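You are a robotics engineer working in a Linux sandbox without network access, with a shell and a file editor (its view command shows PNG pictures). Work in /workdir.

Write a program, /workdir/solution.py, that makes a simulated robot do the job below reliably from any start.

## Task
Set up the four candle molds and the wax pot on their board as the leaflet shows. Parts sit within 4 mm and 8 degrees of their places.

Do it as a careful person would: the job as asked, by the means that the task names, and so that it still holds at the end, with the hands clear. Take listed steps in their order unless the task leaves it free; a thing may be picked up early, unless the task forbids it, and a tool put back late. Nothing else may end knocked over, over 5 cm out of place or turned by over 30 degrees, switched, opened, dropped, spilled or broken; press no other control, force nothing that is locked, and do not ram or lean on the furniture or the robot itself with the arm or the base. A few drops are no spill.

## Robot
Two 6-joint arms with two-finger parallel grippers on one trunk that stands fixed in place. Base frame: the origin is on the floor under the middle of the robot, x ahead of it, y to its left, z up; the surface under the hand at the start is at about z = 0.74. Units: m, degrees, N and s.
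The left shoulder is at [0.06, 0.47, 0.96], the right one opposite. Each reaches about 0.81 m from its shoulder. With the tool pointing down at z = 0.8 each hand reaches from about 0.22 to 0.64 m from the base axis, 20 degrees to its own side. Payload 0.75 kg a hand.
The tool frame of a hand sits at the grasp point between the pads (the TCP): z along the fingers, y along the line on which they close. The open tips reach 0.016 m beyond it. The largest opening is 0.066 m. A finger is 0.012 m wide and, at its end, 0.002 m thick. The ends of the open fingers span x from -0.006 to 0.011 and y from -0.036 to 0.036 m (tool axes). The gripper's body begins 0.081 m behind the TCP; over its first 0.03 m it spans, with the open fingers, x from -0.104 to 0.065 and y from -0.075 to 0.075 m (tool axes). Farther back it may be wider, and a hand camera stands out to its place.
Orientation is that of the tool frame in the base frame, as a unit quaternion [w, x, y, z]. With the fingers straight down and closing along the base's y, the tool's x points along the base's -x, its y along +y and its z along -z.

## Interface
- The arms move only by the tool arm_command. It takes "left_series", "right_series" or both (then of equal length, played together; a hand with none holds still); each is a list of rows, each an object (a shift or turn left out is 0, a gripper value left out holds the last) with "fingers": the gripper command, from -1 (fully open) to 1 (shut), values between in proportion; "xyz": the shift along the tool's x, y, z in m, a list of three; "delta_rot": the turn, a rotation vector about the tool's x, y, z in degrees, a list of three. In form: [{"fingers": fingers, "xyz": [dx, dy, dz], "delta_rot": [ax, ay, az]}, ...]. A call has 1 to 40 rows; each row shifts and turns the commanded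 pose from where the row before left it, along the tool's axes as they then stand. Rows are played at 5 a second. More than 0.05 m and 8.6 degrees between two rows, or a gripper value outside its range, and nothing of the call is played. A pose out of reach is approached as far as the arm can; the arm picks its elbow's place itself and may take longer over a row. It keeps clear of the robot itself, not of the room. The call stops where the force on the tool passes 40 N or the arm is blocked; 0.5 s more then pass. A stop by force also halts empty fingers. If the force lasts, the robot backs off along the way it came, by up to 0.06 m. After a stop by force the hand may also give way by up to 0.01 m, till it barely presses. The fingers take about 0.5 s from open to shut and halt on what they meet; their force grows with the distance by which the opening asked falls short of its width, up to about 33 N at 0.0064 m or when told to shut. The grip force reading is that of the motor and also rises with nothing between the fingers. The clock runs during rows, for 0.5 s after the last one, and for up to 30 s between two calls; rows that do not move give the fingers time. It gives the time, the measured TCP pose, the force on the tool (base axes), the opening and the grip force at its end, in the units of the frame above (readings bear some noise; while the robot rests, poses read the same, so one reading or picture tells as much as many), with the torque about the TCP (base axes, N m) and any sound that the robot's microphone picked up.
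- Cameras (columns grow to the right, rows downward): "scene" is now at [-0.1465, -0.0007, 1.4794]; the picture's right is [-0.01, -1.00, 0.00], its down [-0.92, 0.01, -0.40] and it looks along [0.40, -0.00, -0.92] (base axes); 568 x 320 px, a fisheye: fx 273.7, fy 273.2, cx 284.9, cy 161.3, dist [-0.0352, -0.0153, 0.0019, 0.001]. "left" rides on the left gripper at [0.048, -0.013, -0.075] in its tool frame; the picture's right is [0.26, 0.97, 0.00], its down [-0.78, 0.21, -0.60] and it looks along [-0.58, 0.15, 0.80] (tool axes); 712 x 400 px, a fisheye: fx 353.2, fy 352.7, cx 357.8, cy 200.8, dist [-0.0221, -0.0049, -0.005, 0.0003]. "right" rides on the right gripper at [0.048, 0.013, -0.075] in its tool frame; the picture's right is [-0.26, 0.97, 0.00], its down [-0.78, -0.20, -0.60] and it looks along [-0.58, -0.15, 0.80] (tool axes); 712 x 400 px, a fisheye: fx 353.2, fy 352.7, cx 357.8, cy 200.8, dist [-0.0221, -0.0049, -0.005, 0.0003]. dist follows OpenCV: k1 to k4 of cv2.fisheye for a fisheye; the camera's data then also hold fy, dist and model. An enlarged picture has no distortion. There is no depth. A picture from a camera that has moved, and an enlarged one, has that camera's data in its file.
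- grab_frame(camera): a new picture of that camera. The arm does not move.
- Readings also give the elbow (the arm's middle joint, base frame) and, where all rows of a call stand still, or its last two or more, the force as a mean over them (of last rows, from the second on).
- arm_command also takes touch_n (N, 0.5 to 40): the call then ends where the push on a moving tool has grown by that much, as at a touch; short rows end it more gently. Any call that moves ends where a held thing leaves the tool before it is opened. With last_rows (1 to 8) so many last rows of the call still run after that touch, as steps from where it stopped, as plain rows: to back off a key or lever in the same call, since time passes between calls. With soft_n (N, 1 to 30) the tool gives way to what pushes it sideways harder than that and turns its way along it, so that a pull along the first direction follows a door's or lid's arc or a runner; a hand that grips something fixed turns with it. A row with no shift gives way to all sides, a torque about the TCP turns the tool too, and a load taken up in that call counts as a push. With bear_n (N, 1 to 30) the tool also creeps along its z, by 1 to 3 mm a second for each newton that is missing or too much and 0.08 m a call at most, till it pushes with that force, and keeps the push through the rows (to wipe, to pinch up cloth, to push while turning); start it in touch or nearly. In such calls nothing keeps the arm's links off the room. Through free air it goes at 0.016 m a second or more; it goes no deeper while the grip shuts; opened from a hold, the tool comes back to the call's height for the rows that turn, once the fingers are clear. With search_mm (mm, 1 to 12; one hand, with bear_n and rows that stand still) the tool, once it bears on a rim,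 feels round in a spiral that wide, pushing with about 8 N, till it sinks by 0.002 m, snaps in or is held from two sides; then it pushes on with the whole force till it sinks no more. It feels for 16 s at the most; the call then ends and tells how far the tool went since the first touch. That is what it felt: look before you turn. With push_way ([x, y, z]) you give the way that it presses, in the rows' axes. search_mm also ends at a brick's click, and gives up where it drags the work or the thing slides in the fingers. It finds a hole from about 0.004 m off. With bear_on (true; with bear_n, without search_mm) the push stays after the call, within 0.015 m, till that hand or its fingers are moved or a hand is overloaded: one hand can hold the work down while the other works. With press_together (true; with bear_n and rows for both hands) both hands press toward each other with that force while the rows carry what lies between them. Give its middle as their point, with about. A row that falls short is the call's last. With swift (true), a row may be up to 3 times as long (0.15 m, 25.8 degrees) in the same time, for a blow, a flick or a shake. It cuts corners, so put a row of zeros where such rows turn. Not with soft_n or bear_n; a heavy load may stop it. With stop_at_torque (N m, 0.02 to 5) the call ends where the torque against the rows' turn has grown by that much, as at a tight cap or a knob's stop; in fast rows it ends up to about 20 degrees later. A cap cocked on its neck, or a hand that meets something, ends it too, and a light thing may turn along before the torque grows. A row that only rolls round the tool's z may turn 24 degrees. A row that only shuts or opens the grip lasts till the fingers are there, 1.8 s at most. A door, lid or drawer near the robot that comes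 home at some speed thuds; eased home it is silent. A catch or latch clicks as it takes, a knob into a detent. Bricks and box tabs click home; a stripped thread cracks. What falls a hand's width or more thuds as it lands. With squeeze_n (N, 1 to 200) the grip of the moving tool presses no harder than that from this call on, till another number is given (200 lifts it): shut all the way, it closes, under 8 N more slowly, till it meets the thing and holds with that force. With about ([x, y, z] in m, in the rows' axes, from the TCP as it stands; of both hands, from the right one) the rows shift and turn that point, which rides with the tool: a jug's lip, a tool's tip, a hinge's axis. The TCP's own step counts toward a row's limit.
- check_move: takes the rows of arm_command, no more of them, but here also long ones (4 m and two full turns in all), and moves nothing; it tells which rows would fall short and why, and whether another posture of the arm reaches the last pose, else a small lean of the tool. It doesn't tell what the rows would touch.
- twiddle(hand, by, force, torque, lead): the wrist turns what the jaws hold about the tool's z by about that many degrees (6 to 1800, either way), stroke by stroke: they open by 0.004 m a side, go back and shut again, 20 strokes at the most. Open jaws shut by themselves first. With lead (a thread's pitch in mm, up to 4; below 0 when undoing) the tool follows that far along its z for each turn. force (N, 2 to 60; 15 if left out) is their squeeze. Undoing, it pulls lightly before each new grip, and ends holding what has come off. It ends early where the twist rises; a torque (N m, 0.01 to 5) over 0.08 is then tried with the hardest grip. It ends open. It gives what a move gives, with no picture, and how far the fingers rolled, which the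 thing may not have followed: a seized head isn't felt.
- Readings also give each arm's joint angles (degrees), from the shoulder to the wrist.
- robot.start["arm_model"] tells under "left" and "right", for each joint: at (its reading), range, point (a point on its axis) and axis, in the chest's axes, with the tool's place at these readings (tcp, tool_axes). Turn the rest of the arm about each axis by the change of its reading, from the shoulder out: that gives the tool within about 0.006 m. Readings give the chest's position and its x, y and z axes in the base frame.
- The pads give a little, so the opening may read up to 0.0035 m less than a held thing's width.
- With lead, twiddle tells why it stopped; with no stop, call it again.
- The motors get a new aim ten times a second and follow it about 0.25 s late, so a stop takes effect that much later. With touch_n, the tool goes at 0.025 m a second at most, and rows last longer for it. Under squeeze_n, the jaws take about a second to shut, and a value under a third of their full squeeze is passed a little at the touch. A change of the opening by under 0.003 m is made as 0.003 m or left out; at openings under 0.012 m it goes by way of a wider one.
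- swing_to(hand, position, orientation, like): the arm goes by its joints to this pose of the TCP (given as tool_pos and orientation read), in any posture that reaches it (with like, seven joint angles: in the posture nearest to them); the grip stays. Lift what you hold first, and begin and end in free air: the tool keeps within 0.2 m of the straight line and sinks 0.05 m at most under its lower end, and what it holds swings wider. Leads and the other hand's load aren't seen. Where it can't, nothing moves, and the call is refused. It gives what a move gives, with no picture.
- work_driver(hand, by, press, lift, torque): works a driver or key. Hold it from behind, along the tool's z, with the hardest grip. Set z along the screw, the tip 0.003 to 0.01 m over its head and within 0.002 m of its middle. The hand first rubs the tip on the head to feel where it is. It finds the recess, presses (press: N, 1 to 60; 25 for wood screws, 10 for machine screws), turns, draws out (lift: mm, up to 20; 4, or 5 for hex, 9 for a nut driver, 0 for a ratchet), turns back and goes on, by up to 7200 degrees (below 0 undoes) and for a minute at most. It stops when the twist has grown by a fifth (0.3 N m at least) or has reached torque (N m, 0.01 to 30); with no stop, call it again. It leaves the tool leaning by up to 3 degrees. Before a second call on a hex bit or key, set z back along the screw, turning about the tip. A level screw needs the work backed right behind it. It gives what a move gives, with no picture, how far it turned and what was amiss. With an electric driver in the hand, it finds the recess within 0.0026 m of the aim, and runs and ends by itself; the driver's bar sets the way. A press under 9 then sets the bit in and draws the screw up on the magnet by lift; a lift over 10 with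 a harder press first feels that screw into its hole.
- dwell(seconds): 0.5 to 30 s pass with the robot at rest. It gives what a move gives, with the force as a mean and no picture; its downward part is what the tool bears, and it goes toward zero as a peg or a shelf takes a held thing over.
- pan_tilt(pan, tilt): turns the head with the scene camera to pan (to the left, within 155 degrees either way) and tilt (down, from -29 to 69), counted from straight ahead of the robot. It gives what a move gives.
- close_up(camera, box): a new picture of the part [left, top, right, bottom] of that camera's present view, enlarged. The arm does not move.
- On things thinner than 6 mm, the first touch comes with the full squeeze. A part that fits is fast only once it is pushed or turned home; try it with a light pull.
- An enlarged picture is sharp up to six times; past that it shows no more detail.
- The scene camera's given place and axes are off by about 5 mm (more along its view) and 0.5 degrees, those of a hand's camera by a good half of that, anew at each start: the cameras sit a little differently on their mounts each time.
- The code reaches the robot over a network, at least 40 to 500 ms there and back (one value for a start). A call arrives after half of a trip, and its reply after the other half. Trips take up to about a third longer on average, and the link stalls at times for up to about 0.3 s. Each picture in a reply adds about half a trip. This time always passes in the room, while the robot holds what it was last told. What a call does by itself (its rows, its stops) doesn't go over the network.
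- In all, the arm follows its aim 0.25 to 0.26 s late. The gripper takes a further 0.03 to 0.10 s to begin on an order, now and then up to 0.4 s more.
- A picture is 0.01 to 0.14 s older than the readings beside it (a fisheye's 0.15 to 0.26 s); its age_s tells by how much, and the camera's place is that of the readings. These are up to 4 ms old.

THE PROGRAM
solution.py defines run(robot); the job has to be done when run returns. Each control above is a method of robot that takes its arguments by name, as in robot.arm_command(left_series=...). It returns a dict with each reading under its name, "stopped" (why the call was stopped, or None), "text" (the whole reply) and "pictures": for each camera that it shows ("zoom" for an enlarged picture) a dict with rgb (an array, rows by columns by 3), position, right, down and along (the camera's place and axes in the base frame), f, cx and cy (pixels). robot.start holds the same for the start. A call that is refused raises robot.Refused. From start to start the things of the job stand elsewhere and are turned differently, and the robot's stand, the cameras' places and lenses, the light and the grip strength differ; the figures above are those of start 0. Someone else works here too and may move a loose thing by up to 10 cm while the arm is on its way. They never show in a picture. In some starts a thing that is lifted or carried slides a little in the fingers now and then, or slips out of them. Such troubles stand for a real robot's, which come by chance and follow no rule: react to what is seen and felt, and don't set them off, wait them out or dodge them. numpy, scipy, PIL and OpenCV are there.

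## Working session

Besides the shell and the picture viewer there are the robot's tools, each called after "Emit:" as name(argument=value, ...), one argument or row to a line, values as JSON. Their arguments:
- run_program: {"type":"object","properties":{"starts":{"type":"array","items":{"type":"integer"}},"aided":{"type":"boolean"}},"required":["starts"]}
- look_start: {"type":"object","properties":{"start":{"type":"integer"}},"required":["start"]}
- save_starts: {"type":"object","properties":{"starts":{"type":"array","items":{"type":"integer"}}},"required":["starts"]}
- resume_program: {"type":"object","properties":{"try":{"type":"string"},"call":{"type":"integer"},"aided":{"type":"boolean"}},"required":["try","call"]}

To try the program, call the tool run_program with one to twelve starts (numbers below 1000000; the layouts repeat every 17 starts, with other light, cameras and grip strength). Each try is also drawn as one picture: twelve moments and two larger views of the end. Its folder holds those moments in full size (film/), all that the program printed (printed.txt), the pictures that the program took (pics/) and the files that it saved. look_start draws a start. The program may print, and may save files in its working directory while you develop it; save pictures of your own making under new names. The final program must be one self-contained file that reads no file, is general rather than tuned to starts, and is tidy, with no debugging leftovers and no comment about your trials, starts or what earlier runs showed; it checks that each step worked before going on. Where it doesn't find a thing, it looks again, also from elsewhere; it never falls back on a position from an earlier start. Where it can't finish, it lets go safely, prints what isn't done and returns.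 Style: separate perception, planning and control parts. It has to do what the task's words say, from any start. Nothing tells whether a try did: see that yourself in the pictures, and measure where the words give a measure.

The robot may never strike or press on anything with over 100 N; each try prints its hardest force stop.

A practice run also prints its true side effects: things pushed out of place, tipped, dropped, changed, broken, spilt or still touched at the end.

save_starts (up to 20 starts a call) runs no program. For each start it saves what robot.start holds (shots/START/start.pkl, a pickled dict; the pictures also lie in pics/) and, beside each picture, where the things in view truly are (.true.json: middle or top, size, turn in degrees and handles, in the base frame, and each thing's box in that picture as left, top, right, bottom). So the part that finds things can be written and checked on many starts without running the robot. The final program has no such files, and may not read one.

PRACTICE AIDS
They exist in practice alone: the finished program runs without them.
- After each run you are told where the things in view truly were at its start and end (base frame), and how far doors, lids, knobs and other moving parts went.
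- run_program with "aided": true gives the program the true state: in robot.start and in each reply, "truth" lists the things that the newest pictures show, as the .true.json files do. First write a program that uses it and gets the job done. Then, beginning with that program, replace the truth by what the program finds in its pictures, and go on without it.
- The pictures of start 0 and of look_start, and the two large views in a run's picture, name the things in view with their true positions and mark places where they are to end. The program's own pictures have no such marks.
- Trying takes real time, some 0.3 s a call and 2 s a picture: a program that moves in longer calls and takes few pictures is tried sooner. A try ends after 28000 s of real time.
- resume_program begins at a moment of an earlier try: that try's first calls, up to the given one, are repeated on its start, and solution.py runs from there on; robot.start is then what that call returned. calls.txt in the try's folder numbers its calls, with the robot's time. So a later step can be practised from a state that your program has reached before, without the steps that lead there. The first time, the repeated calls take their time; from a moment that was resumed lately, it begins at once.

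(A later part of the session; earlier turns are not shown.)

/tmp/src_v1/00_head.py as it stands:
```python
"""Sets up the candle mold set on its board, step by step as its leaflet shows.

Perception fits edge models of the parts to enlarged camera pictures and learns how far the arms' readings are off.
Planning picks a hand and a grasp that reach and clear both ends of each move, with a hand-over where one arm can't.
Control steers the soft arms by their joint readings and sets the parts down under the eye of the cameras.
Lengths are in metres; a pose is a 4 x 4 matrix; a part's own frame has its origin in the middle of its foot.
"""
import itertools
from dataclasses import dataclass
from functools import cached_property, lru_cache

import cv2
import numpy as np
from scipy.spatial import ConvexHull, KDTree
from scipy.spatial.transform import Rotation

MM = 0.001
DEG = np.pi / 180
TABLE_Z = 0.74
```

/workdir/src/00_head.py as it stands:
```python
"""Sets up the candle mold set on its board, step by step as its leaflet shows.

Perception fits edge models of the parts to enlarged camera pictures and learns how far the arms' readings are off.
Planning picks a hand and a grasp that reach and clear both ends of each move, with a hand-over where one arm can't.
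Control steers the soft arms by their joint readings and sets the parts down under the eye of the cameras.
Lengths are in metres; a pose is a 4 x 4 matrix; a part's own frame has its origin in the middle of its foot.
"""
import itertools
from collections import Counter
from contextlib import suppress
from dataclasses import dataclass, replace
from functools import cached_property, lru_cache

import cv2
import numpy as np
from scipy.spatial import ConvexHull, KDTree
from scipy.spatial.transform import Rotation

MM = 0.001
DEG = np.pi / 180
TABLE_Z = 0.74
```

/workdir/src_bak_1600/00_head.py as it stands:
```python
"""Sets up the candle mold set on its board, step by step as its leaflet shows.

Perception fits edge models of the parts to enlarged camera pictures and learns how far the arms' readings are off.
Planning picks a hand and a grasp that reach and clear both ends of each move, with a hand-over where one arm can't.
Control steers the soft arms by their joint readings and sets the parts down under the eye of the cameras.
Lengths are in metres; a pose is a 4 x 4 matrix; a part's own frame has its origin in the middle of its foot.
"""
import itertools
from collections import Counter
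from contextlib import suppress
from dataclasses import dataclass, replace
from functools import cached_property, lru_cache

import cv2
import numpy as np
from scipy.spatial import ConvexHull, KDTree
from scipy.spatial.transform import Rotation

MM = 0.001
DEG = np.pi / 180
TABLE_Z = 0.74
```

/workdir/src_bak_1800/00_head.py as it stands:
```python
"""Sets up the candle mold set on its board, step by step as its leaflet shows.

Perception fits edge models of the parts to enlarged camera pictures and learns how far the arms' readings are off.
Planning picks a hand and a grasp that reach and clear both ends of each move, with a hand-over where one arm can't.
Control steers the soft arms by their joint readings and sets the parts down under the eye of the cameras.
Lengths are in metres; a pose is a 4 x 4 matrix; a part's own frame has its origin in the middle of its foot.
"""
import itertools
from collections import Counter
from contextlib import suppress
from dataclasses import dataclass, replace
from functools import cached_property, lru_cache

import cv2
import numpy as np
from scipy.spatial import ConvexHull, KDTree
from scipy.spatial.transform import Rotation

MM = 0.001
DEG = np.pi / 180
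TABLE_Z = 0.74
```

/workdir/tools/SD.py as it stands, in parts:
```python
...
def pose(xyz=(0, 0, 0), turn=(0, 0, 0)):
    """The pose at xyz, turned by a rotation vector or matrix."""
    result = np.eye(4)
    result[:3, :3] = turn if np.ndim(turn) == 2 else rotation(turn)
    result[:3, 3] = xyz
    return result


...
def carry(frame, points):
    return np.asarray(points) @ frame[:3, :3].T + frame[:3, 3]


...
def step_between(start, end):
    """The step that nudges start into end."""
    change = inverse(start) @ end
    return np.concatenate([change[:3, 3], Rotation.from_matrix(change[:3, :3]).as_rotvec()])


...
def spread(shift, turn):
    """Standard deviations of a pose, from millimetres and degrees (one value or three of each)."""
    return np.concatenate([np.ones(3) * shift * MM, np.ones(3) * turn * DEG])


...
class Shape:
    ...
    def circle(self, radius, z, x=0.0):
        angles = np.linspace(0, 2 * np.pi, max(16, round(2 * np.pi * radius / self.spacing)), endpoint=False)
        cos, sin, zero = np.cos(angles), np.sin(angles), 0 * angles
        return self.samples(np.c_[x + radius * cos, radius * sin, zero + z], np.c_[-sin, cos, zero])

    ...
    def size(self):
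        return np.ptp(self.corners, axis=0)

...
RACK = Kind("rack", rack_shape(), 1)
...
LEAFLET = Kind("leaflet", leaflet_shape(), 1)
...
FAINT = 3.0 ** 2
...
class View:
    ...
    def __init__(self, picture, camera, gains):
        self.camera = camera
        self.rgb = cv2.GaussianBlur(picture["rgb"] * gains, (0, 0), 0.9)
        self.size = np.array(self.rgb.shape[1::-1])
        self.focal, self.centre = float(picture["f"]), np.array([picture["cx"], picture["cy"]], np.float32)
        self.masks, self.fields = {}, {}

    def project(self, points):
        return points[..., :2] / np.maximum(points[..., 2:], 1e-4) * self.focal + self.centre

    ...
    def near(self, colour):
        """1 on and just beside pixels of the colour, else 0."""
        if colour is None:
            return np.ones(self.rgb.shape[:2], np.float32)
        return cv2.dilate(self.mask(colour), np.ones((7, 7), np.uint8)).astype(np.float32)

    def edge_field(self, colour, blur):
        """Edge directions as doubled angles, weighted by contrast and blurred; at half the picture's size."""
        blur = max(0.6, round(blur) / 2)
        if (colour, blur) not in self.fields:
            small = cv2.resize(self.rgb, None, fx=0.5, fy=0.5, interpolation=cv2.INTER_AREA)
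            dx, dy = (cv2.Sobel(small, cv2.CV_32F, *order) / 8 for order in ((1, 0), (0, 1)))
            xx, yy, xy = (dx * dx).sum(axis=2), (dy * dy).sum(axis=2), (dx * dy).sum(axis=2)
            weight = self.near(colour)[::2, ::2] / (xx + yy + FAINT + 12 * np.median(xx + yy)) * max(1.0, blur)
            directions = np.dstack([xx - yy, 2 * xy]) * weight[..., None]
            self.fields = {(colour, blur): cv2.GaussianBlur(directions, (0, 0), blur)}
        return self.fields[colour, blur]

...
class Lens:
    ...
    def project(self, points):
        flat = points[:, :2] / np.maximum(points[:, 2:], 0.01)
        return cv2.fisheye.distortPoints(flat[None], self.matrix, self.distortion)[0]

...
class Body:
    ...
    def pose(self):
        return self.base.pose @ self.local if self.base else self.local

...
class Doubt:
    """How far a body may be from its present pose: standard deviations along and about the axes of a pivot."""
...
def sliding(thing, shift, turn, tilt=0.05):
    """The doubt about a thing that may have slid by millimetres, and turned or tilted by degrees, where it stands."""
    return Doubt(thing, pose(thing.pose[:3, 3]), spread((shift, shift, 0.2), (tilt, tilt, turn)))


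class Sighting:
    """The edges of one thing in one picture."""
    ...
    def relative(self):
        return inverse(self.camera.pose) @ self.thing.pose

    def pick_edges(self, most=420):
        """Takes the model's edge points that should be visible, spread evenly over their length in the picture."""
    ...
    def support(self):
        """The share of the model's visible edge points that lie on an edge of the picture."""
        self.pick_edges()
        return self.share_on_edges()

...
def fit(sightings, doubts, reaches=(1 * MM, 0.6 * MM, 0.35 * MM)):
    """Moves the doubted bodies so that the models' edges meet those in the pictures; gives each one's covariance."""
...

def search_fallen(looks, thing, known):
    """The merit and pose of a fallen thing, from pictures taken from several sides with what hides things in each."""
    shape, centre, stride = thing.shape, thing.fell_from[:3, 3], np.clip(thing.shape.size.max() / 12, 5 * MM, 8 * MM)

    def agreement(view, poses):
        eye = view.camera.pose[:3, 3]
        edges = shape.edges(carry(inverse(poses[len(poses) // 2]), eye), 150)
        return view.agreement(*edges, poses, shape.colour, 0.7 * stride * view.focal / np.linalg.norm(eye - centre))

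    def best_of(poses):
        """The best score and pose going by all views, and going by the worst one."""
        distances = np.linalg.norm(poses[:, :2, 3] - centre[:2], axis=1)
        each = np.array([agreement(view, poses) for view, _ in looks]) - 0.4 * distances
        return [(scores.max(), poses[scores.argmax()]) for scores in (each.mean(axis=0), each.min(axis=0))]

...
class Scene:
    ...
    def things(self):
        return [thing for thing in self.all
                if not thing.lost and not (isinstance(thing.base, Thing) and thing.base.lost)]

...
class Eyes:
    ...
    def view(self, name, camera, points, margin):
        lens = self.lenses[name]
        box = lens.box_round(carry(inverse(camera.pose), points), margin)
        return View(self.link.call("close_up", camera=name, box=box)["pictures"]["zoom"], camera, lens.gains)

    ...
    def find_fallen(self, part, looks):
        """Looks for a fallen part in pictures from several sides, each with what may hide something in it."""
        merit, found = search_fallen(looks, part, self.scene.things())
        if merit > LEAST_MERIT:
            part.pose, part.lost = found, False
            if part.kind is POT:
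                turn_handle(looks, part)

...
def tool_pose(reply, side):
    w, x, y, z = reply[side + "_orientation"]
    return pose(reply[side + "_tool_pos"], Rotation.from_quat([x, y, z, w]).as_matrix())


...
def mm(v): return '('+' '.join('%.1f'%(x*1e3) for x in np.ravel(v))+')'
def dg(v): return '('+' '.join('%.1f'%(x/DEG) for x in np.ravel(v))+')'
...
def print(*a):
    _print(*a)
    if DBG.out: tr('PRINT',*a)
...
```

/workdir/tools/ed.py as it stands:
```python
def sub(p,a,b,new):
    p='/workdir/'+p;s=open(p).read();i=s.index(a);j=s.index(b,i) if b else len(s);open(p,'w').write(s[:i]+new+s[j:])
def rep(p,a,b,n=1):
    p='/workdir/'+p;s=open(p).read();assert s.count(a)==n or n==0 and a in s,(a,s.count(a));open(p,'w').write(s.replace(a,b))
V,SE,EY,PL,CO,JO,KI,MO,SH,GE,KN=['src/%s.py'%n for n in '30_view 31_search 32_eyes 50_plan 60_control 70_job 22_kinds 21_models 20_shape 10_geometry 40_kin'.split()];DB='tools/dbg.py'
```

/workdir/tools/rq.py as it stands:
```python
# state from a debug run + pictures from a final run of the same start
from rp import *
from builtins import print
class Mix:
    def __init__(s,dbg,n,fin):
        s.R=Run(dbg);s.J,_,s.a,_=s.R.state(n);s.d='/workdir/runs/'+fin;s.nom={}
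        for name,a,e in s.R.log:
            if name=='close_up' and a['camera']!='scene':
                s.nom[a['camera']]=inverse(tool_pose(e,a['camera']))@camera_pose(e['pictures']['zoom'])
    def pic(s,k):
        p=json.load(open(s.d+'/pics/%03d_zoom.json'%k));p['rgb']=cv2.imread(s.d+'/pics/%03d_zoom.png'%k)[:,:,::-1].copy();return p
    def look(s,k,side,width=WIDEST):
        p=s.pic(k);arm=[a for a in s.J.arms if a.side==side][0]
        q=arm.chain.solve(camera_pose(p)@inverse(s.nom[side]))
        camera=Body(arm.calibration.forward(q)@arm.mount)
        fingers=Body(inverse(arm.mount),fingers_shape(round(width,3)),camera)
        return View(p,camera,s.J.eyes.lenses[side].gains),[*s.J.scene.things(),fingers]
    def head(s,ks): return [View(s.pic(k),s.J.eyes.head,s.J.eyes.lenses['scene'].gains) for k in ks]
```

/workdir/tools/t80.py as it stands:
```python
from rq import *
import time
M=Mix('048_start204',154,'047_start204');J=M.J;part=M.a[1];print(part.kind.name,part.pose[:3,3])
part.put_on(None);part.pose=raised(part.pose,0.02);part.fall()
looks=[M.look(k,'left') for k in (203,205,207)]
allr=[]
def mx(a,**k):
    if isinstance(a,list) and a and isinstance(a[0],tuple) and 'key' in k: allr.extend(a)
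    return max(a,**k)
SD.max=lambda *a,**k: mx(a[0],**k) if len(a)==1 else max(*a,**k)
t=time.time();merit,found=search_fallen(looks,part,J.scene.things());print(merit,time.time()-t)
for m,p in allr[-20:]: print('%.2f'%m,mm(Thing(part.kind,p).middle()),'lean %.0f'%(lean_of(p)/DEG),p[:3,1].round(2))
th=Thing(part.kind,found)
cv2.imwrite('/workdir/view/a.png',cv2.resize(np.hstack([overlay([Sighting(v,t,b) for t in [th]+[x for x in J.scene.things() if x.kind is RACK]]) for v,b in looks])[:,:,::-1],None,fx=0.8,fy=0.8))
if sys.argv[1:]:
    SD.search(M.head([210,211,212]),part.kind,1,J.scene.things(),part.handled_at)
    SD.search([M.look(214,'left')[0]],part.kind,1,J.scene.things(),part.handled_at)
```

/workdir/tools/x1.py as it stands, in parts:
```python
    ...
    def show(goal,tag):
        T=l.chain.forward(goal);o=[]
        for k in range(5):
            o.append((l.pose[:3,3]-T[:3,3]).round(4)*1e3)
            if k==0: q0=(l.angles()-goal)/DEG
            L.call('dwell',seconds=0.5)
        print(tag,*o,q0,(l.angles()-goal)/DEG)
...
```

View /workdir/view/a.png

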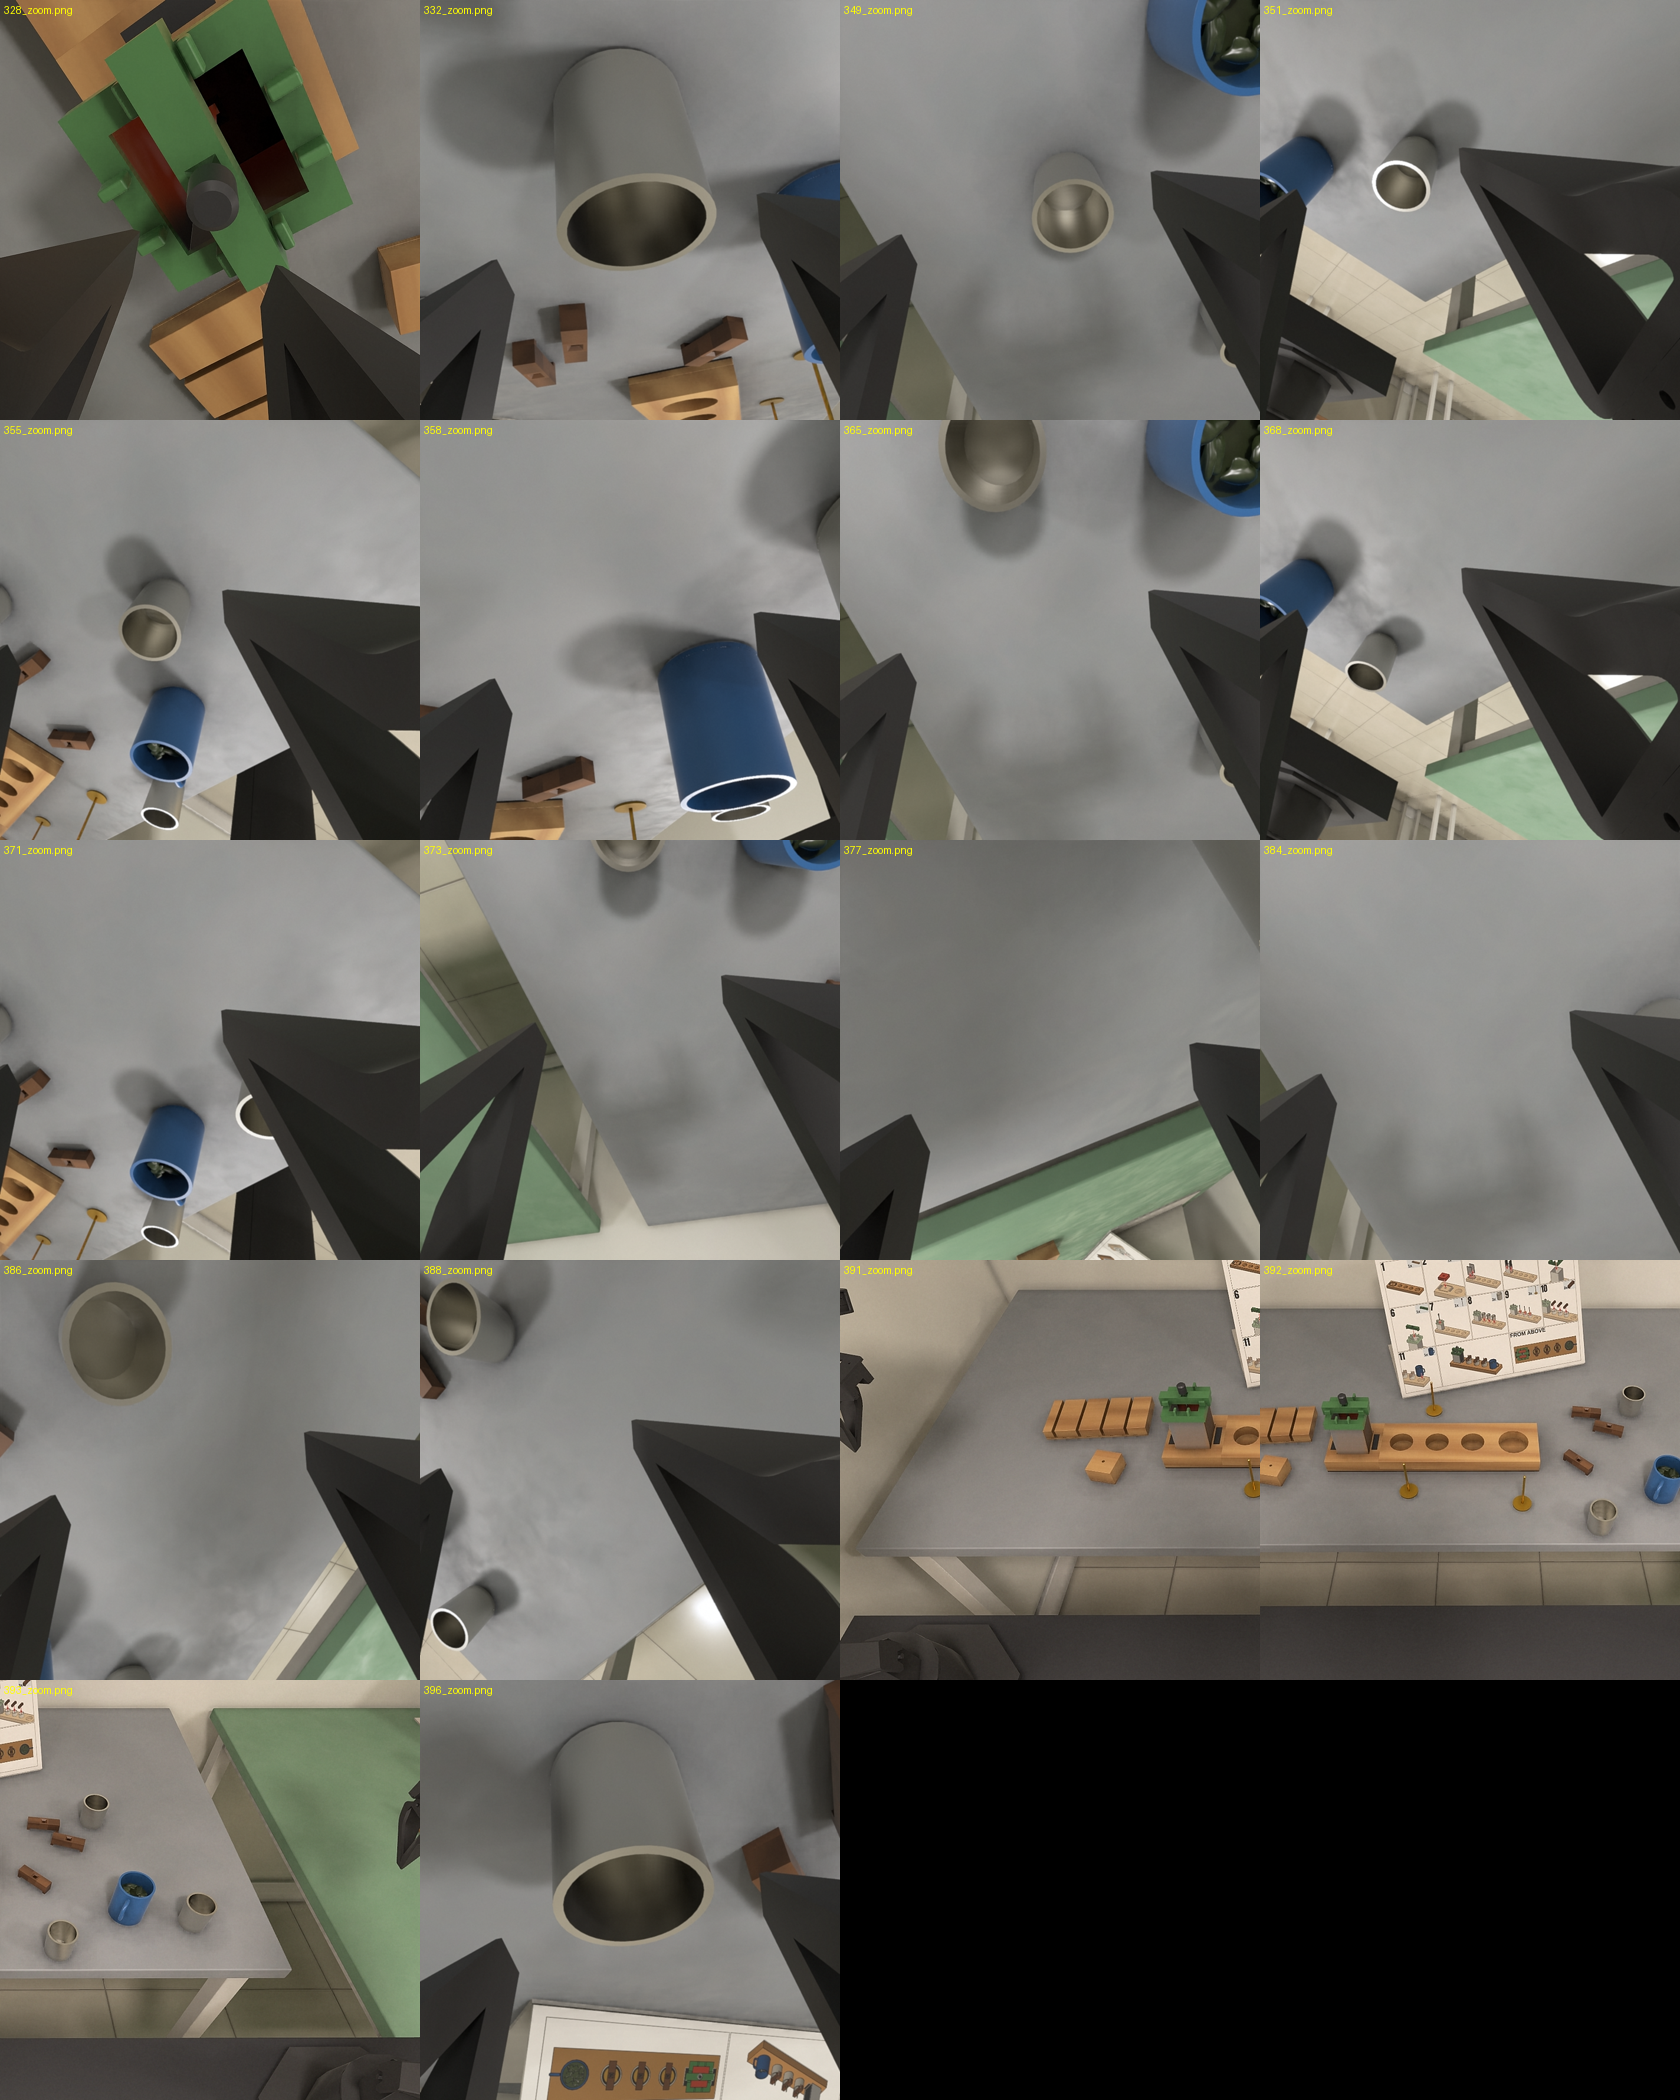

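```bash
cd /workdir/tools; export OMP_NUM_THREADS=1 OPENBLAS_NUM_THREADS=1; python3 - <<'E'
from ed import *
rep('tools/rq.py',"        for name,a,e in s.R.log:\n","        rd={}\n        for name,a,e in s.R.log:\n            rd.update(e)\n")
rep('tools/rq.py',"tool_pose(e,","tool_pose(rd,")
E
python3 t80.py 1
```

```text
narrow panel [0.5  0.38 0.74]
0.19177208150457814 29.6883327960968
0.13 (509.6 406.2 761.5) lean 95 [ 0.08 -0.06 -0.99]
0.19 (503.8 411.2 770.6) lean 74 [-0.31  0.26 -0.92]
0.13 (511.7 364.3 761.0) lean 84 [-0.1  -0.12 -0.99]
0.10 (508.5 406.4 761.2) lean 93 [0.05 0.05 1.  ]
0.14 (504.1 411.5 793.8) lean 81 [-0.25 -0.84 -0.48]
0.11 (517.1 319.2 804.1) lean 39 [-0.29 -0.9  -0.34]
0.19 (505.7 405.6 762.0) lean 103 [0.21 0.12 0.97]
0.11 (456.3 367.8 780.4) lean 100 [-0.97  0.05 -0.22]
0.19 (506.3 407.1 759.3) lean 81 [-0.15 -0.08 -0.99]
0.02 (509.1 408.8 773.6) lean 92 [ 0.03 -0.24  0.97]
0.12 (497.8 408.2 776.2) lean 75 [-0.29  0.32 -0.9 ]
0.13 (509.6 406.2 761.5) lean 95 [ 0.08 -0.06 -0.99]
0.10 (508.5 406.4 761.2) lean 93 [0.05 0.05 1.  ]
0.13 (511.7 364.3 761.0) lean 84 [-0.1  -0.12 -0.99]
0.07 (508.3 407.5 773.0) lean 92 [ 0.07  0.38 -0.92]
0.02 (509.1 408.8 773.6) lean 92 [ 0.03 -0.24  0.97]
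0.09 (503.1 378.4 797.9) lean 20 [-0.26  0.91  0.31]
0.06 (502.1 383.7 790.3) lean 1 [-0.    1.   -0.01]
 153  380.6    merits narrow panel [('0.42', '(563.4 434.9)', 89)]
 153  380.6    merits narrow panel [('0.53', '(550.0 381.5)', 90)]
```

```bash
cd /workdir/tools; export OMP_NUM_THREADS=1 OPENBLAS_NUM_THREADS=1; python3 - <<'E'
from ed import *
rep('src/00_head.py',"from contextlib import suppress\n","from contextlib import suppress\nfrom copy import copy\n")
rep(V,"        self.masks, self.fields = {}, {}\n","        self.masks, self.fields, self.heeded = {}, {}, np.ones(self.rgb.shape[:2], np.float32)\n")
rep(V,"            weight = self.near(colour)[::2, ::2] / (xx + yy + FAINT + 12 * np.median(xx + yy)) * max(1.0, blur)\n            directions = np.dstack([xx - yy, 2 * xy]) * weight[..., None]\n",
"            weight = (self.near(colour) * self.heeded)[::2, ::2] / (xx + yy + FAINT + 12 * np.median(xx + yy))\n            directions = np.dstack([xx - yy, 2 * xy]) * weight[..., None] * max(1.0, blur)\n")
rep(V,"    def edge_field(self, colour, blur):",'''    def without(self, things):
        """The view with the edges of these things left out of its edge field."""
        rest = copy(self)
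        rest.fields, rest.heeded = {}, self.heeded.copy()
        for thing in things:
            sighting = Sighting(self, thing, things)
            sighting.pick_edges(2000)
            seen = carry(sighting.relative(), sighting.points)
            for (x, y), depth in zip(self.project(seen), seen[:, 2]):
                cv2.circle(rest.heeded, (int(x), int(y)), int(2.5 * MM * self.focal / depth), 0, -1)
        return rest

    def edge_field(self, colour, blur):''')
rep(SE,"for view, _ in looks]) - 0.4","for view in unexplained]) - 0.4")
rep(SE,"np.clip(thing.shape.size.max() / 12, 5 * MM, 8 * MM)\n","np.clip(thing.shape.size.max() / 12, 5 * MM, 8 * MM)\n    unexplained = [view.without(blockers) for view, blockers in looks]\n")
E
python3 t80.py
```

```text
narrow panel [0.5  0.38 0.74]
0.44231331907608407 29.468194484710693
0.31 (529.2 383.8 785.7) lean 46 [-0.84  0.07 -0.53]
0.43 (545.8 384.4 764.1) lean 97 [-0.82 -0.02 -0.57]
0.36 (532.3 351.8 784.6) lean 90 [-0.82 -0.01 -0.57]
0.23 (530.5 365.3 785.4) lean 37 [-0.83  0.05 -0.56]
0.39 (545.6 356.4 764.8) lean 102 [-0.82 -0.01 -0.57]
0.35 (540.9 376.2 773.8) lean 61 [-0.8   0.02 -0.6 ]
0.44 (545.7 377.3 765.9) lean 93 [-0.84 -0.02 -0.54]
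0.29 (602.2 390.8 749.0) lean 85 [-0.1  0.8  0.6]
0.30 (535.6 389.3 778.8) lean 48 [-0.82 -0.02 -0.57]
0.37 (540.6 381.9 773.2) lean 71 [-0.84 -0.   -0.54]
0.23 (531.4 327.3 788.4) lean 36 [-0.81  0.   -0.58]
0.06 (515.4 329.6 801.5) lean 49 [-0.28 -0.77 -0.58]
0.10 (507.4 317.1 804.4) lean 14 [-0.65 -0.73 -0.23]
0.28 (602.9 393.2 763.2) lean 85 [-0.07  0.88  0.47]
0.09 (547.4 334.6 807.4) lean 29 [-0.97 -0.2   0.15]
0.07 (523.5 320.4 805.5) lean 32 [0.09 0.88 0.46]
0.09 (502.8 370.5 815.9) lean 21 [-0.21  0.93  0.31]
0.06 (502.1 383.7 790.3) lean 1 [-0.    1.   -0.01]
```

View /workdir/view/a.png

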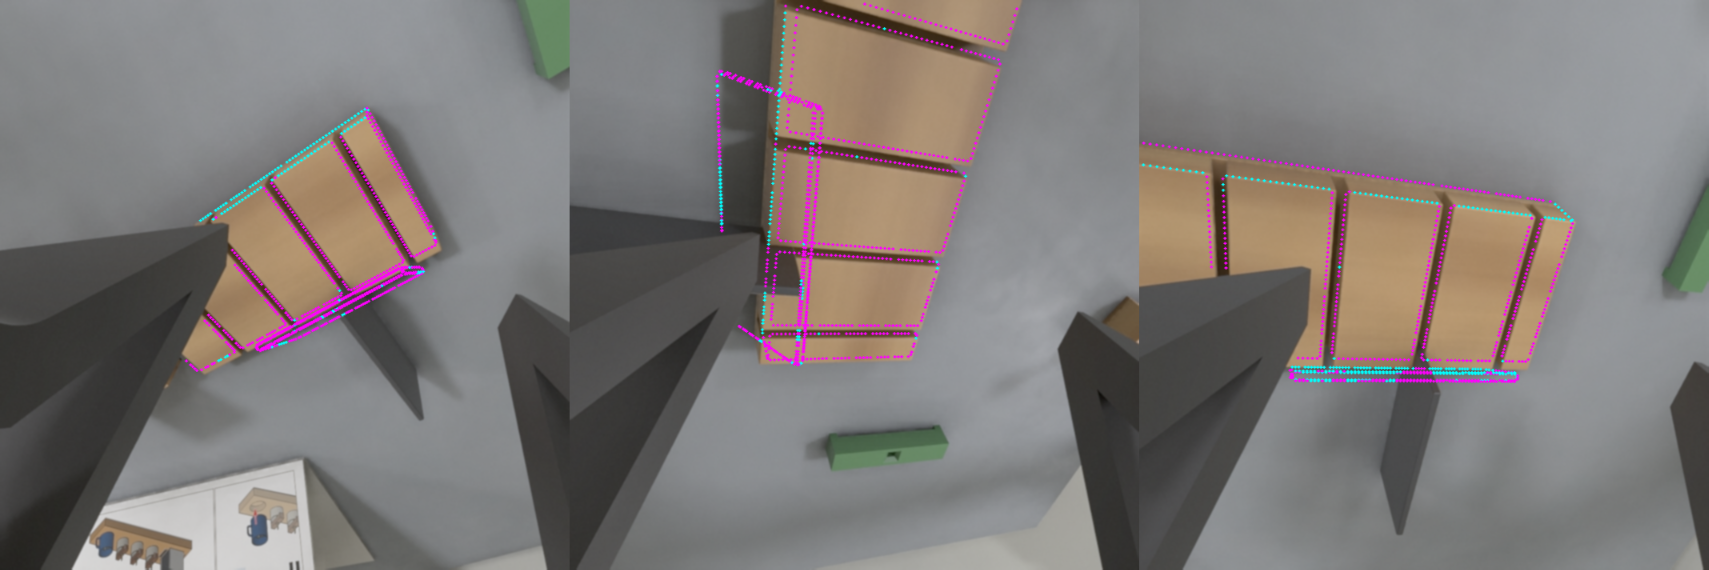

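```bash
cd /workdir/tools; export OMP_NUM_THREADS=1 OPENBLAS_NUM_THREADS=1; ls ../runs/*/snap/*_fallen.pkl | sed 's/.*runs.//' | tr '\n' ' '; grep -h FALLEN ../runs/0[34]*/trace.txt | cut -c1-150
```

```text
029_start38/snap/0466_fallen.pkl 029_start40/snap/0241_fallen.pkl 029_start40/snap/0252_fallen.pkl 032_start17/snap/0060_fallen.pkl 032_start17/snap/0074_fallen.pkl 032_start17/snap/0118_fallen.pkl 032_start17/snap/0200_fallen.pkl 032_start17/snap/0310_fallen.pkl 032_start17/snap/0356_fallen.pkl 032_start17/snap/0423_fallen.pkl 032_start34/snap/0061_fallen.pkl 032_start34/snap/0088_fallen.pkl 032_start34/snap/0218_fallen.pkl 032_start34/snap/0281_fallen.pkl 032_start34/snap/0309_fallen.pkl 032_start34/snap/0407_fallen.pkl 032_start34/snap/0519_fallen.pkl 032_start68/snap/0061_fallen.pkl 032_start68/snap/0088_fallen.pkl 032_start68/snap/0172_fallen.pkl 032_start68/snap/0219_fallen.pkl 032_start68/snap/0245_fallen.pkl 036_start110/snap/0107_fallen.pkl 036_start110/snap/0354_fallen.pkl 042_start116/snap/0463_fallen.pkl 042_start118/snap/0081_fallen.pkl 042_start118/snap/0234_fallen.pkl 042_start121/snap/0268_fallen.pkl 042_start125/snap/0319_fallen.pkl 044_start154/snap/0061_fallen.pkl 044_start171/snap/0063_fallen.pkl 044_start171/snap/0090_fallen.pkl 045_start136/snap/0220_fallen.pkl 045_start136/snap/0250_fallen.pkl 045_start136/snap/0360_fallen.pkl 045_start136/snap/0399_fallen.pkl 045_start139/snap/0212_fallen.pkl 045_start139/snap/0228_fallen.pkl 045_start139/snap/0276_fallen.pkl 045_start139/snap/0381_fallen.pkl 045_start139/snap/0404_fallen.pkl 045_start155/snap/0060_fallen.pkl 045_start155/snap/0102_fallen.pkl 045_start155/snap/0176_fallen.pkl 045_start155/snap/0264_fallen.pkl 045_start155/snap/0316_fallen.pkl 045_start155/snap/0388_fallen.pkl 045_start173/snap/0060_fallen.pkl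 045_start173/snap/0086_fallen.pkl 045_start173/snap/0105_fallen.pkl 045_start173/snap/0178_fallen.pkl 045_start173/snap/0206_fallen.pkl   60  183.3 FALLEN floor seal 0.84 moved (-1.9 1.2 -35.0) lean 0 ERR (0.5 -0.2 0.5) yaw 0.5 tilt 0.3/0 14.5s
  74  237.4 FALLEN floor seal 0.76 moved (38.5 30.2 -34.8) lean 0 ERR (0.4 -0.8 0.7) yaw 0.5 tilt 0.1/0 12.4s
 118  344.4 FALLEN wide panel 0.67 moved (-2.8 0.4 -33.5) lean 0 ERR (-1.7 -1.1 0.0) yaw 0.4 tilt 0.4/0 33.9s
 200  531.6 FALLEN narrow panel 0.68 moved (-1.1 -0.5 -33.4) lean 0 ERR (-1.4 -2.2 0.1) yaw 0.6 tilt 0.4/0 28.6s
 310  764.3 FALLEN collar 0.70 moved (-0.9 0.7 -34.1) lean 0 ERR (1.1 -2.4 0.0) yaw 0.7 tilt 0.2/0 17.5s
 356  877.3 FALLEN bridge 0.81 moved (-0.3 0.1 -33.2) lean 1 ERR (-0.7 -2.6 1.4) yaw 0.0 tilt 1.1/0 74.0s
 423 1033.3 FALLEN long wick pin 0.76 moved (-0.7 -0.5 -34.5) lean 1 ERR (0.7 -3.9 -0.7) yaw 0.0 tilt 0.9/1 8.7s
  61  210.4 FALLEN floor seal 0.76 moved (0.2 0.8 -20.5) lean 0 ERR (-0.4 -1.5 0.4) yaw 0.8 tilt 0.4/0 14.3s
  88  304.1 FALLEN wide panel 0.80 moved (-2.2 9.2 1.0) lean 90 ERR (-0.4 -0.4 0.9) yaw -25.5 tilt 89.8/90 34.4s
 218  669.3 FALLEN narrow panel 0.68 moved (1.1 -1.4 -115.6) lean 0 ERR (-0.5 -0.6 0.1) yaw -0.5 tilt 0.2/0 30.6s
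 281  849.8 FALLEN collar 0.76 moved (1.0 -0.6 -23.5) lean 0 ERR (-0.2 -1.6 -0.1) yaw -0.1 tilt 0.3/0 22.7s
 309  952.9 FALLEN bridge 0.86 moved (6.6 1.3 -18.8) lean 44 ERR (0.6 -0.7 -0.5) yaw -0.1 tilt 43.5/44 76.7s
 407 1227.2 FALLEN long wick pin 0.69 moved (1.4 10.0 -95.9) lean 6 ERR (0.1 -2.3 -0.5) yaw 0.0 tilt 6.5/7 11.5s
 519 1468.8 FALLEN long wick pin 0.58 moved (-47.5 -28.1 -28.3) lean 89  11.8s
  61  204.3 FALLEN votive mold 0.78 moved (-6.0 32.7 -14.9) lean 89 ERR (-1.7 1.1 -0.8) yaw 0.0 tilt 89.3/88 9.7s
  88  304.7 FALLEN votive mold 0.81 moved (0.4 -0.7 -35.4) lean 0 ERR (-0.0 0.3 -0.3) yaw 0.0 tilt 0.5/0 12.7s
 172  561.3 FALLEN short wick pin 0.73 moved (19.9 14.8 -18.9) lean 100 ERR (0.4 0.1 0.4) yaw 0.0 tilt 99.7/99 9.0s
 219  726.6 FALLEN short wick pin 0.34 moved (-5.2 4.9 -58.1) lean 3 ERR (-3.9 -2.1 6.1) yaw 0.0 tilt 2.6/0 12.5s
 245  848.0 FALLEN short wick pin 0.72 moved (9.8 -9.2 -15.1) lean 1  12.6s
 107  277.2 FALLEN wide panel 0.77 moved (-3.2 -1.0 -30.8) lean 3 ERR (-0.4 -0.0 -0.4) yaw -0.2 tilt 2.8/3 45.0s
 354  834.7 FALLEN short wick pin 0.81 moved (39.6 -26.2 -86.5) lean 102  14.4s
 463  942.3 FALLEN votive mold 0.77 moved (-1.3 4.4 -27.2) lean 0 ERR (0.6 6.7 1.9) yaw 0.0 tilt 0.2/0 13.8s
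  81  229.3 FALLEN wide panel 0.73 moved (-0.4 -0.0 -31.8) lean 0 ERR (-0.1 -1.2 -0.8) yaw -0.4 tilt 0.2/0 34.3s
 234  587.1 FALLEN collar 0.70 moved (-0.9 1.3 -33.9) lean 0 ERR (-0.7 -0.5 -0.8) yaw -0.3 tilt 0.4/0 20.9s
 268  602.4 FALLEN votive mold 0.80 moved (-7.5 -2.2 -34.5) lean 0 ERR (0.3 -1.5 0.8) yaw 0.0 tilt 0.1/0 12.6s
 319  690.0 FALLEN votive mold 0.81 moved (-4.7 3.5 -36.7) lean 0 ERR (2.3 -1.6 0.7) yaw 0.0 tilt 0.2/0 13.3s
  61  184.7 FALLEN floor seal 0.79 moved (0.7 0.7 -34.5) lean 0 ERR (-1.0 -0.4 0.1) yaw -0.0 tilt 0.1/0 17.9s
  63  198.4 FALLEN floor seal 0.77 moved (0.7 -0.3 -19.3) lean 0 ERR (-0.3 0.6 0.3) yaw -0.1 tilt 0.1/0 20.1s
  90  295.2 FALLEN wide panel 0.81 moved (29.1 -13.2 -5.3) lean 100 ERR (0.4 0.0 0.4) yaw -0.3 tilt 99.8/100 36.0s
 220  520.5 FALLEN wick bar 0.85 moved (-0.1 0.0 -34.6) lean 1 ERR (0.2 1.3 -0.4) yaw 0.1 tilt 0.8/0 95.6s
 250  635.5 FALLEN wick bar 0.76 moved (1.5 -1.5 -53.4) lean 0 ERR (-0.5 0.9 -0.6) yaw -0.2 tilt 0.1/0 81.8s
 360  897.5 FALLEN wax pot 0.63 moved (-14.3 -5.5 -12.0) lean 57  35.9s
 399 1030.7 FALLEN wax pot 0.64 moved (-2.4 -3.4 -23.8) lean 26  35.8s
 212  562.3 FALLEN wick bar 0.85 moved (4.1 -0.6 -34.5) lean 0 ERR (1.9 1.3 1.3) yaw 0.9 tilt 0.1/0 98.5s
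 228  647.0 FALLEN wick bar 0.57 moved (65.4 -47.5 -28.3) lean 81 ERR (1.1 1.2 -0.0) yaw 0.7 tilt 80.9/0 87.9s
 276  826.8 FALLEN wick bar 0.80 moved (-0.9 -0.1 -49.1) lean 0 ERR (0.5 -0.3 0.4) yaw -0.0 tilt 0.2/0 78.0s
 381 1107.6 FALLEN wax pot 0.82 moved (-21.4 6.5 -36.1) lean 0  23.8s
 404 1201.2 FALLEN wax pot 0.78 moved (-8.6 0.6 -24.6) lean 25  35.9s
  60  189.3 FALLEN floor seal 0.87 moved (-0.1 -0.7 -33.6) lean 0 ERR (0.3 -0.3 0.0) yaw -0.5 tilt 0.5/0 16.8s
 102  303.2 FALLEN wide panel 0.76 moved (-5.7 0.6 -33.3) lean 1 ERR (-0.3 -0.9 -0.3) yaw -0.6 tilt 0.6/0 36.0s
 176  486.9 FALLEN narrow panel 0.80 moved (2.3 -0.4 -35.4) lean 3 ERR (-0.2 -0.7 -0.6) yaw -0.1 tilt 2.7/3 29.0s
 264  674.5 FALLEN collar 0.76 moved (0.0 -0.1 -34.8) lean 0 ERR (0.5 0.0 -0.1) yaw 0.2 tilt 0.3/0 23.8s
 316  834.6 FALLEN bridge 0.83 moved (-1.3 0.2 -36.2) lean 0 ERR (0.3 -0.7 0.4) yaw -0.1 tilt 0.3/0 47.0s
 388 1016.2 FALLEN long wick pin 0.83 moved (-0.1 1.3 -34.3) lean 2 ERR (-0.2 -1.6 -0.2) yaw 0.0 tilt 1.8/2 11.8s
  60  200.7 FALLEN floor seal 0.72 moved (-1.1 1.8 -20.8) lean 1 ERR (-1.0 -0.7 -0.3) yaw -0.0 tilt 0.6/0 18.0s
  86  294.4 FALLEN wide panel 0.68 moved (-0.5 0.4 -39.9) lean 5 ERR (-1.1 -0.6 0.2) yaw -0.1 tilt 5.4/5 35.4s
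 105  374.7 FALLEN wide panel 0.67 moved (-1.2 6.7 -29.3) lean 30 ERR (-0.4 -2.1 0.8) yaw 0.8 tilt 29.9/30 31.8s
 178  562.3 FALLEN narrow panel 0.44 moved (66.5 -10.7 -108.9) lean 63  33.5s
 206  678.7 FALLEN narrow panel 0.43 moved (61.4 5.3 -101.5) lean 92  32.5s
```

```bash
cd /workdir/tools; export OMP_NUM_THREADS=1 OPENBLAS_NUM_THREADS=1; for r in 047 048; do ls ../runs/${r}_start204/pics | grep zoom.json | head -8 | tr '\n' ' '; for f in $(ls ../runs/${r}_start204/pics/*zoom.json | head -8); do cut -c1-170 $f; echo; done; done; cat > t81.py <<'E'
from rq import *
M=Mix('048_start204',154,'047_start204');J=M.J
rack=[x for x in J.scene.things() if x.kind is RACK][0];print(rack.pose[:3,3])
for k in (187,203,205,207,214):
    v,b=M.look(k,'left');s=Sighting(v,rack,[x for x in b if x is not M.a[1]]);c0=v.camera.pose
    s0=s.support();fit([s],{v.camera:Doubt(v.camera,c0,spread(5,1))},(6*MM,4*MM,2*MM,1*MM));d=step_between(c0,v.camera.pose)
    print(k,'%.2f %.2f'%(s0,s.support()),mm(v.camera.pose[:3,3]-c0[:3,3]),dg(d[3:]))
E
python3 t81.py
```

```text
004_zoom.json 008_zoom.json 011_zoom.json 012_zoom.json 013_zoom.json 016_zoom.json 020_zoom.json 024_zoom.json {"position": [0.2532, 0.5514, 1.1022], "right": [-0.2546, 0.9671, 0.005], "down": [0.7758, 0.2012, 0.5981], "along": [0.5775, 0.1561, -0.8014], "f": 466.7, "cx": 338.7, "

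{"position": [0.2548, -0.5498, 1.1011], "right": [0.2576, 0.9662, 0.0019], "down": [0.7776, -0.2084, 0.5932], "along": [0.5735, -0.1514, -0.8051], "f": 461.8, "cx": 386.1

{"position": [-0.1278, 0.0, 1.4993], "right": [0.001, -1.0, 0.0], "down": [-0.7669, -0.0007, -0.6418], "along": [0.6418, 0.0006, -0.7669], "f": 765.0, "cx": 674.6, "cy": 

{"position": [-0.1278, 0.0, 1.4993], "right": [0.001, -1.0, 0.0], "down": [-0.7669, -0.0007, -0.6418], "along": [0.6418, 0.0006, -0.7669], "f": 699.7, "cx": 302.6, "cy": 

{"position": [-0.1278, 0.0, 1.4993], "right": [0.001, -1.0, 0.0], "down": [-0.7669, -0.0007, -0.6418], "along": [0.6418, 0.0006, -0.7669], "f": 776.6, "cx": -91.7, "cy": 

{"position": [0.4328, -0.0443, 0.9818], "right": [0.255, 0.9087, 0.3306], "down": [0.7754, -0.3964, 0.4915], "along": [0.5777, 0.1309, -0.8057], "f": 453.2, "cx": 406.7, 

{"position": [0.4645, -0.0563, 0.9337], "right": [0.4353, -0.8835, 0.1728], "down": [-0.8993, -0.4177, 0.1296], "along": [-0.0424, -0.2118, -0.9764], "f": 363.0, "cx": 55

{"position": [0.3835, -0.2234, 0.9868], "right": [-0.5163, 0.8416, 0.1584], "down": [0.4703, 0.1241, 0.8738], "along": [0.7157, 0.5256, -0.4599], "f": 387.7, "cx": 186.6,

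004_zoom.json 008_zoom.json 011_zoom.json 012_zoom.json 013_zoom.json 016_zoom.json 020_zoom.json 024_zoom.json {"position": [0.2532, 0.5514, 1.1022], "right": [-0.2546, 0.9671, 0.005], "down": [0.7758, 0.2012, 0.5981], "along": [0.5775, 0.1561, -0.8014], "f": 466.7, "cx": 338.7, "

{"position": [0.2546, -0.5507, 1.1009], "right": [0.2526, 0.9676, 0.0016], "down": [0.7758, -0.2035, 0.5973], "along": [0.5782, -0.1497, -0.802], "f": 461.8, "cx": 386.1,

{"position": [-0.1277, -0.0001, 1.4994], "right": [-0.0015, -1.0, 0.0], "down": [-0.766, 0.0012, -0.6428], "along": [0.6428, -0.001, -0.766], "f": 764.0, "cx": 674.5, "cy

{"position": [-0.1277, -0.0001, 1.4994], "right": [-0.0015, -1.0, 0.0], "down": [-0.766, 0.0012, -0.6428], "along": [0.6428, -0.001, -0.766], "f": 698.8, "cx": 305.7, "cy

{"position": [-0.1277, -0.0001, 1.4994], "right": [-0.0015, -1.0, 0.0], "down": [-0.766, 0.0012, -0.6428], "along": [0.6428, -0.001, -0.766], "f": 776.6, "cx": -91.7, "cy

{"position": [0.4324, -0.044, 0.9818], "right": [0.2602, 0.9066, 0.3324], "down": [0.7718, -0.4022, 0.4925], "along": [0.5802, 0.1283, -0.8044], "f": 452.2, "cx": 408.9, 

{"position": [0.4641, -0.0561, 0.9338], "right": [0.437, -0.8833, 0.1694], "down": [-0.8982, -0.4185, 0.1349], "along": [-0.0483, -0.2111, -0.9763], "f": 364.5, "cx": 555

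{"position": [0.3816, -0.2246, 0.9861], "right": [-0.5139, 0.8427, 0.1606], "down": [0.4778, 0.1256, 0.8695], "along": [0.7126, 0.5235, -0.4671], "f": 386.3, "cx": 184.8,

[0.5  0.36 0.74]
187 0.22 0.68 (-0.4 -0.4 0.4) (0.2 -0.2 -0.2)
203 0.22 0.76 (-1.8 -0.2 1.0) (0.2 -0.3 -0.1)
205 0.12 0.78 (-0.1 -2.2 -0.9) (-0.0 -0.0 -0.1)
207 0.18 0.90 (2.5 -1.2 1.4) (0.7 -0.0 0.1)
214 0.29 0.85 (0.2 -0.9 1.5) (0.0 0.1 -0.0)
```

```bash
cd /workdir/tools; export OMP_NUM_THREADS=1 OPENBLAS_NUM_THREADS=1; python3 - <<'E'
from ed import *
rep(SE,"def search_fallen(looks",'''def reconcile(looks, known):
    """Brings pictures from several sides into accord, by way of the known things on the table that they show."""
    things = [thing for thing in known if not thing.base and thing.kind is not LEAFLET]
    doubts = {view.camera: Doubt(view.camera, view.camera.pose, spread(2, 0.4)) for view, _ in looks}
    fit([Sighting(view, thing, blockers) for view, blockers in looks for thing in things],
        doubts | {thing: sliding(thing, 2, 1) for thing in things}, (5 * MM, 3 * MM, 2 * MM, 1 * MM))


def search_fallen(looks''')
rep(EY,"        merit, found = search_fallen(","        reconcile(looks, self.scene.things())\n        merit, found = search_fallen(")
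rep(DB,"    merit,found=search_fallen(looks","    reconcile(looks,self.scene.things());merit,found=search_fallen(looks")
rep('tools/t80.py',"t=time.time();merit","t=time.time();reconcile(looks,J.scene.things());print(time.time()-t);merit")
E
python3 t80.py
```

```text
narrow panel [0.5  0.38 0.74]
0.4161224365234375
0.6519647069319207 26.333215475082397
0.38 (545.8 384.1 763.9) lean 96 [-0.82 -0.05 -0.57]
0.35 (538.2 382.4 772.1) lean 73 [-0.87 -0.03 -0.49]
0.29 (547.2 350.4 760.8) lean 87 [-0.86 -0.05 -0.51]
0.34 (542.0 376.5 770.8) lean 61 [-0.8   0.01 -0.6 ]
0.38 (540.0 365.3 773.4) lean 103 [-0.84 -0.03 -0.54]
0.26 (523.4 387.0 793.9) lean 48 [-0.84  0.08 -0.53]
0.26 (532.7 394.5 784.7) lean 44 [-0.86  0.06 -0.5 ]
0.23 (527.6 396.5 788.3) lean 36 [-0.84  0.13 -0.52]
0.29 (530.7 372.8 785.4) lean 64 [-0.82 -0.02 -0.57]
0.46 (606.0 394.7 768.8) lean 93 [0.02 0.91 0.41]
0.25 (530.3 404.9 788.4) lean 38 [-0.86  0.1  -0.5 ]
0.18 (582.3 384.5 771.9) lean 101 [-0.1   0.83  0.54]
0.11 (555.5 326.3 774.9) lean 61 [-0.88 -0.41 -0.26]
0.65 (583.5 384.9 767.4) lean 93 [-0.01  1.    0.  ]
0.11 (522.7 320.0 798.3) lean 33 [0.1  0.88 0.46]
0.08 (495.4 342.3 800.1) lean 72 [-0.98 -0.07  0.2 ]
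0.09 (500.9 375.9 799.5) lean 21 [-0.23  0.93  0.3 ]
0.05 (502.2 382.7 790.8) lean 1 [-0.02  1.   -0.02]
```

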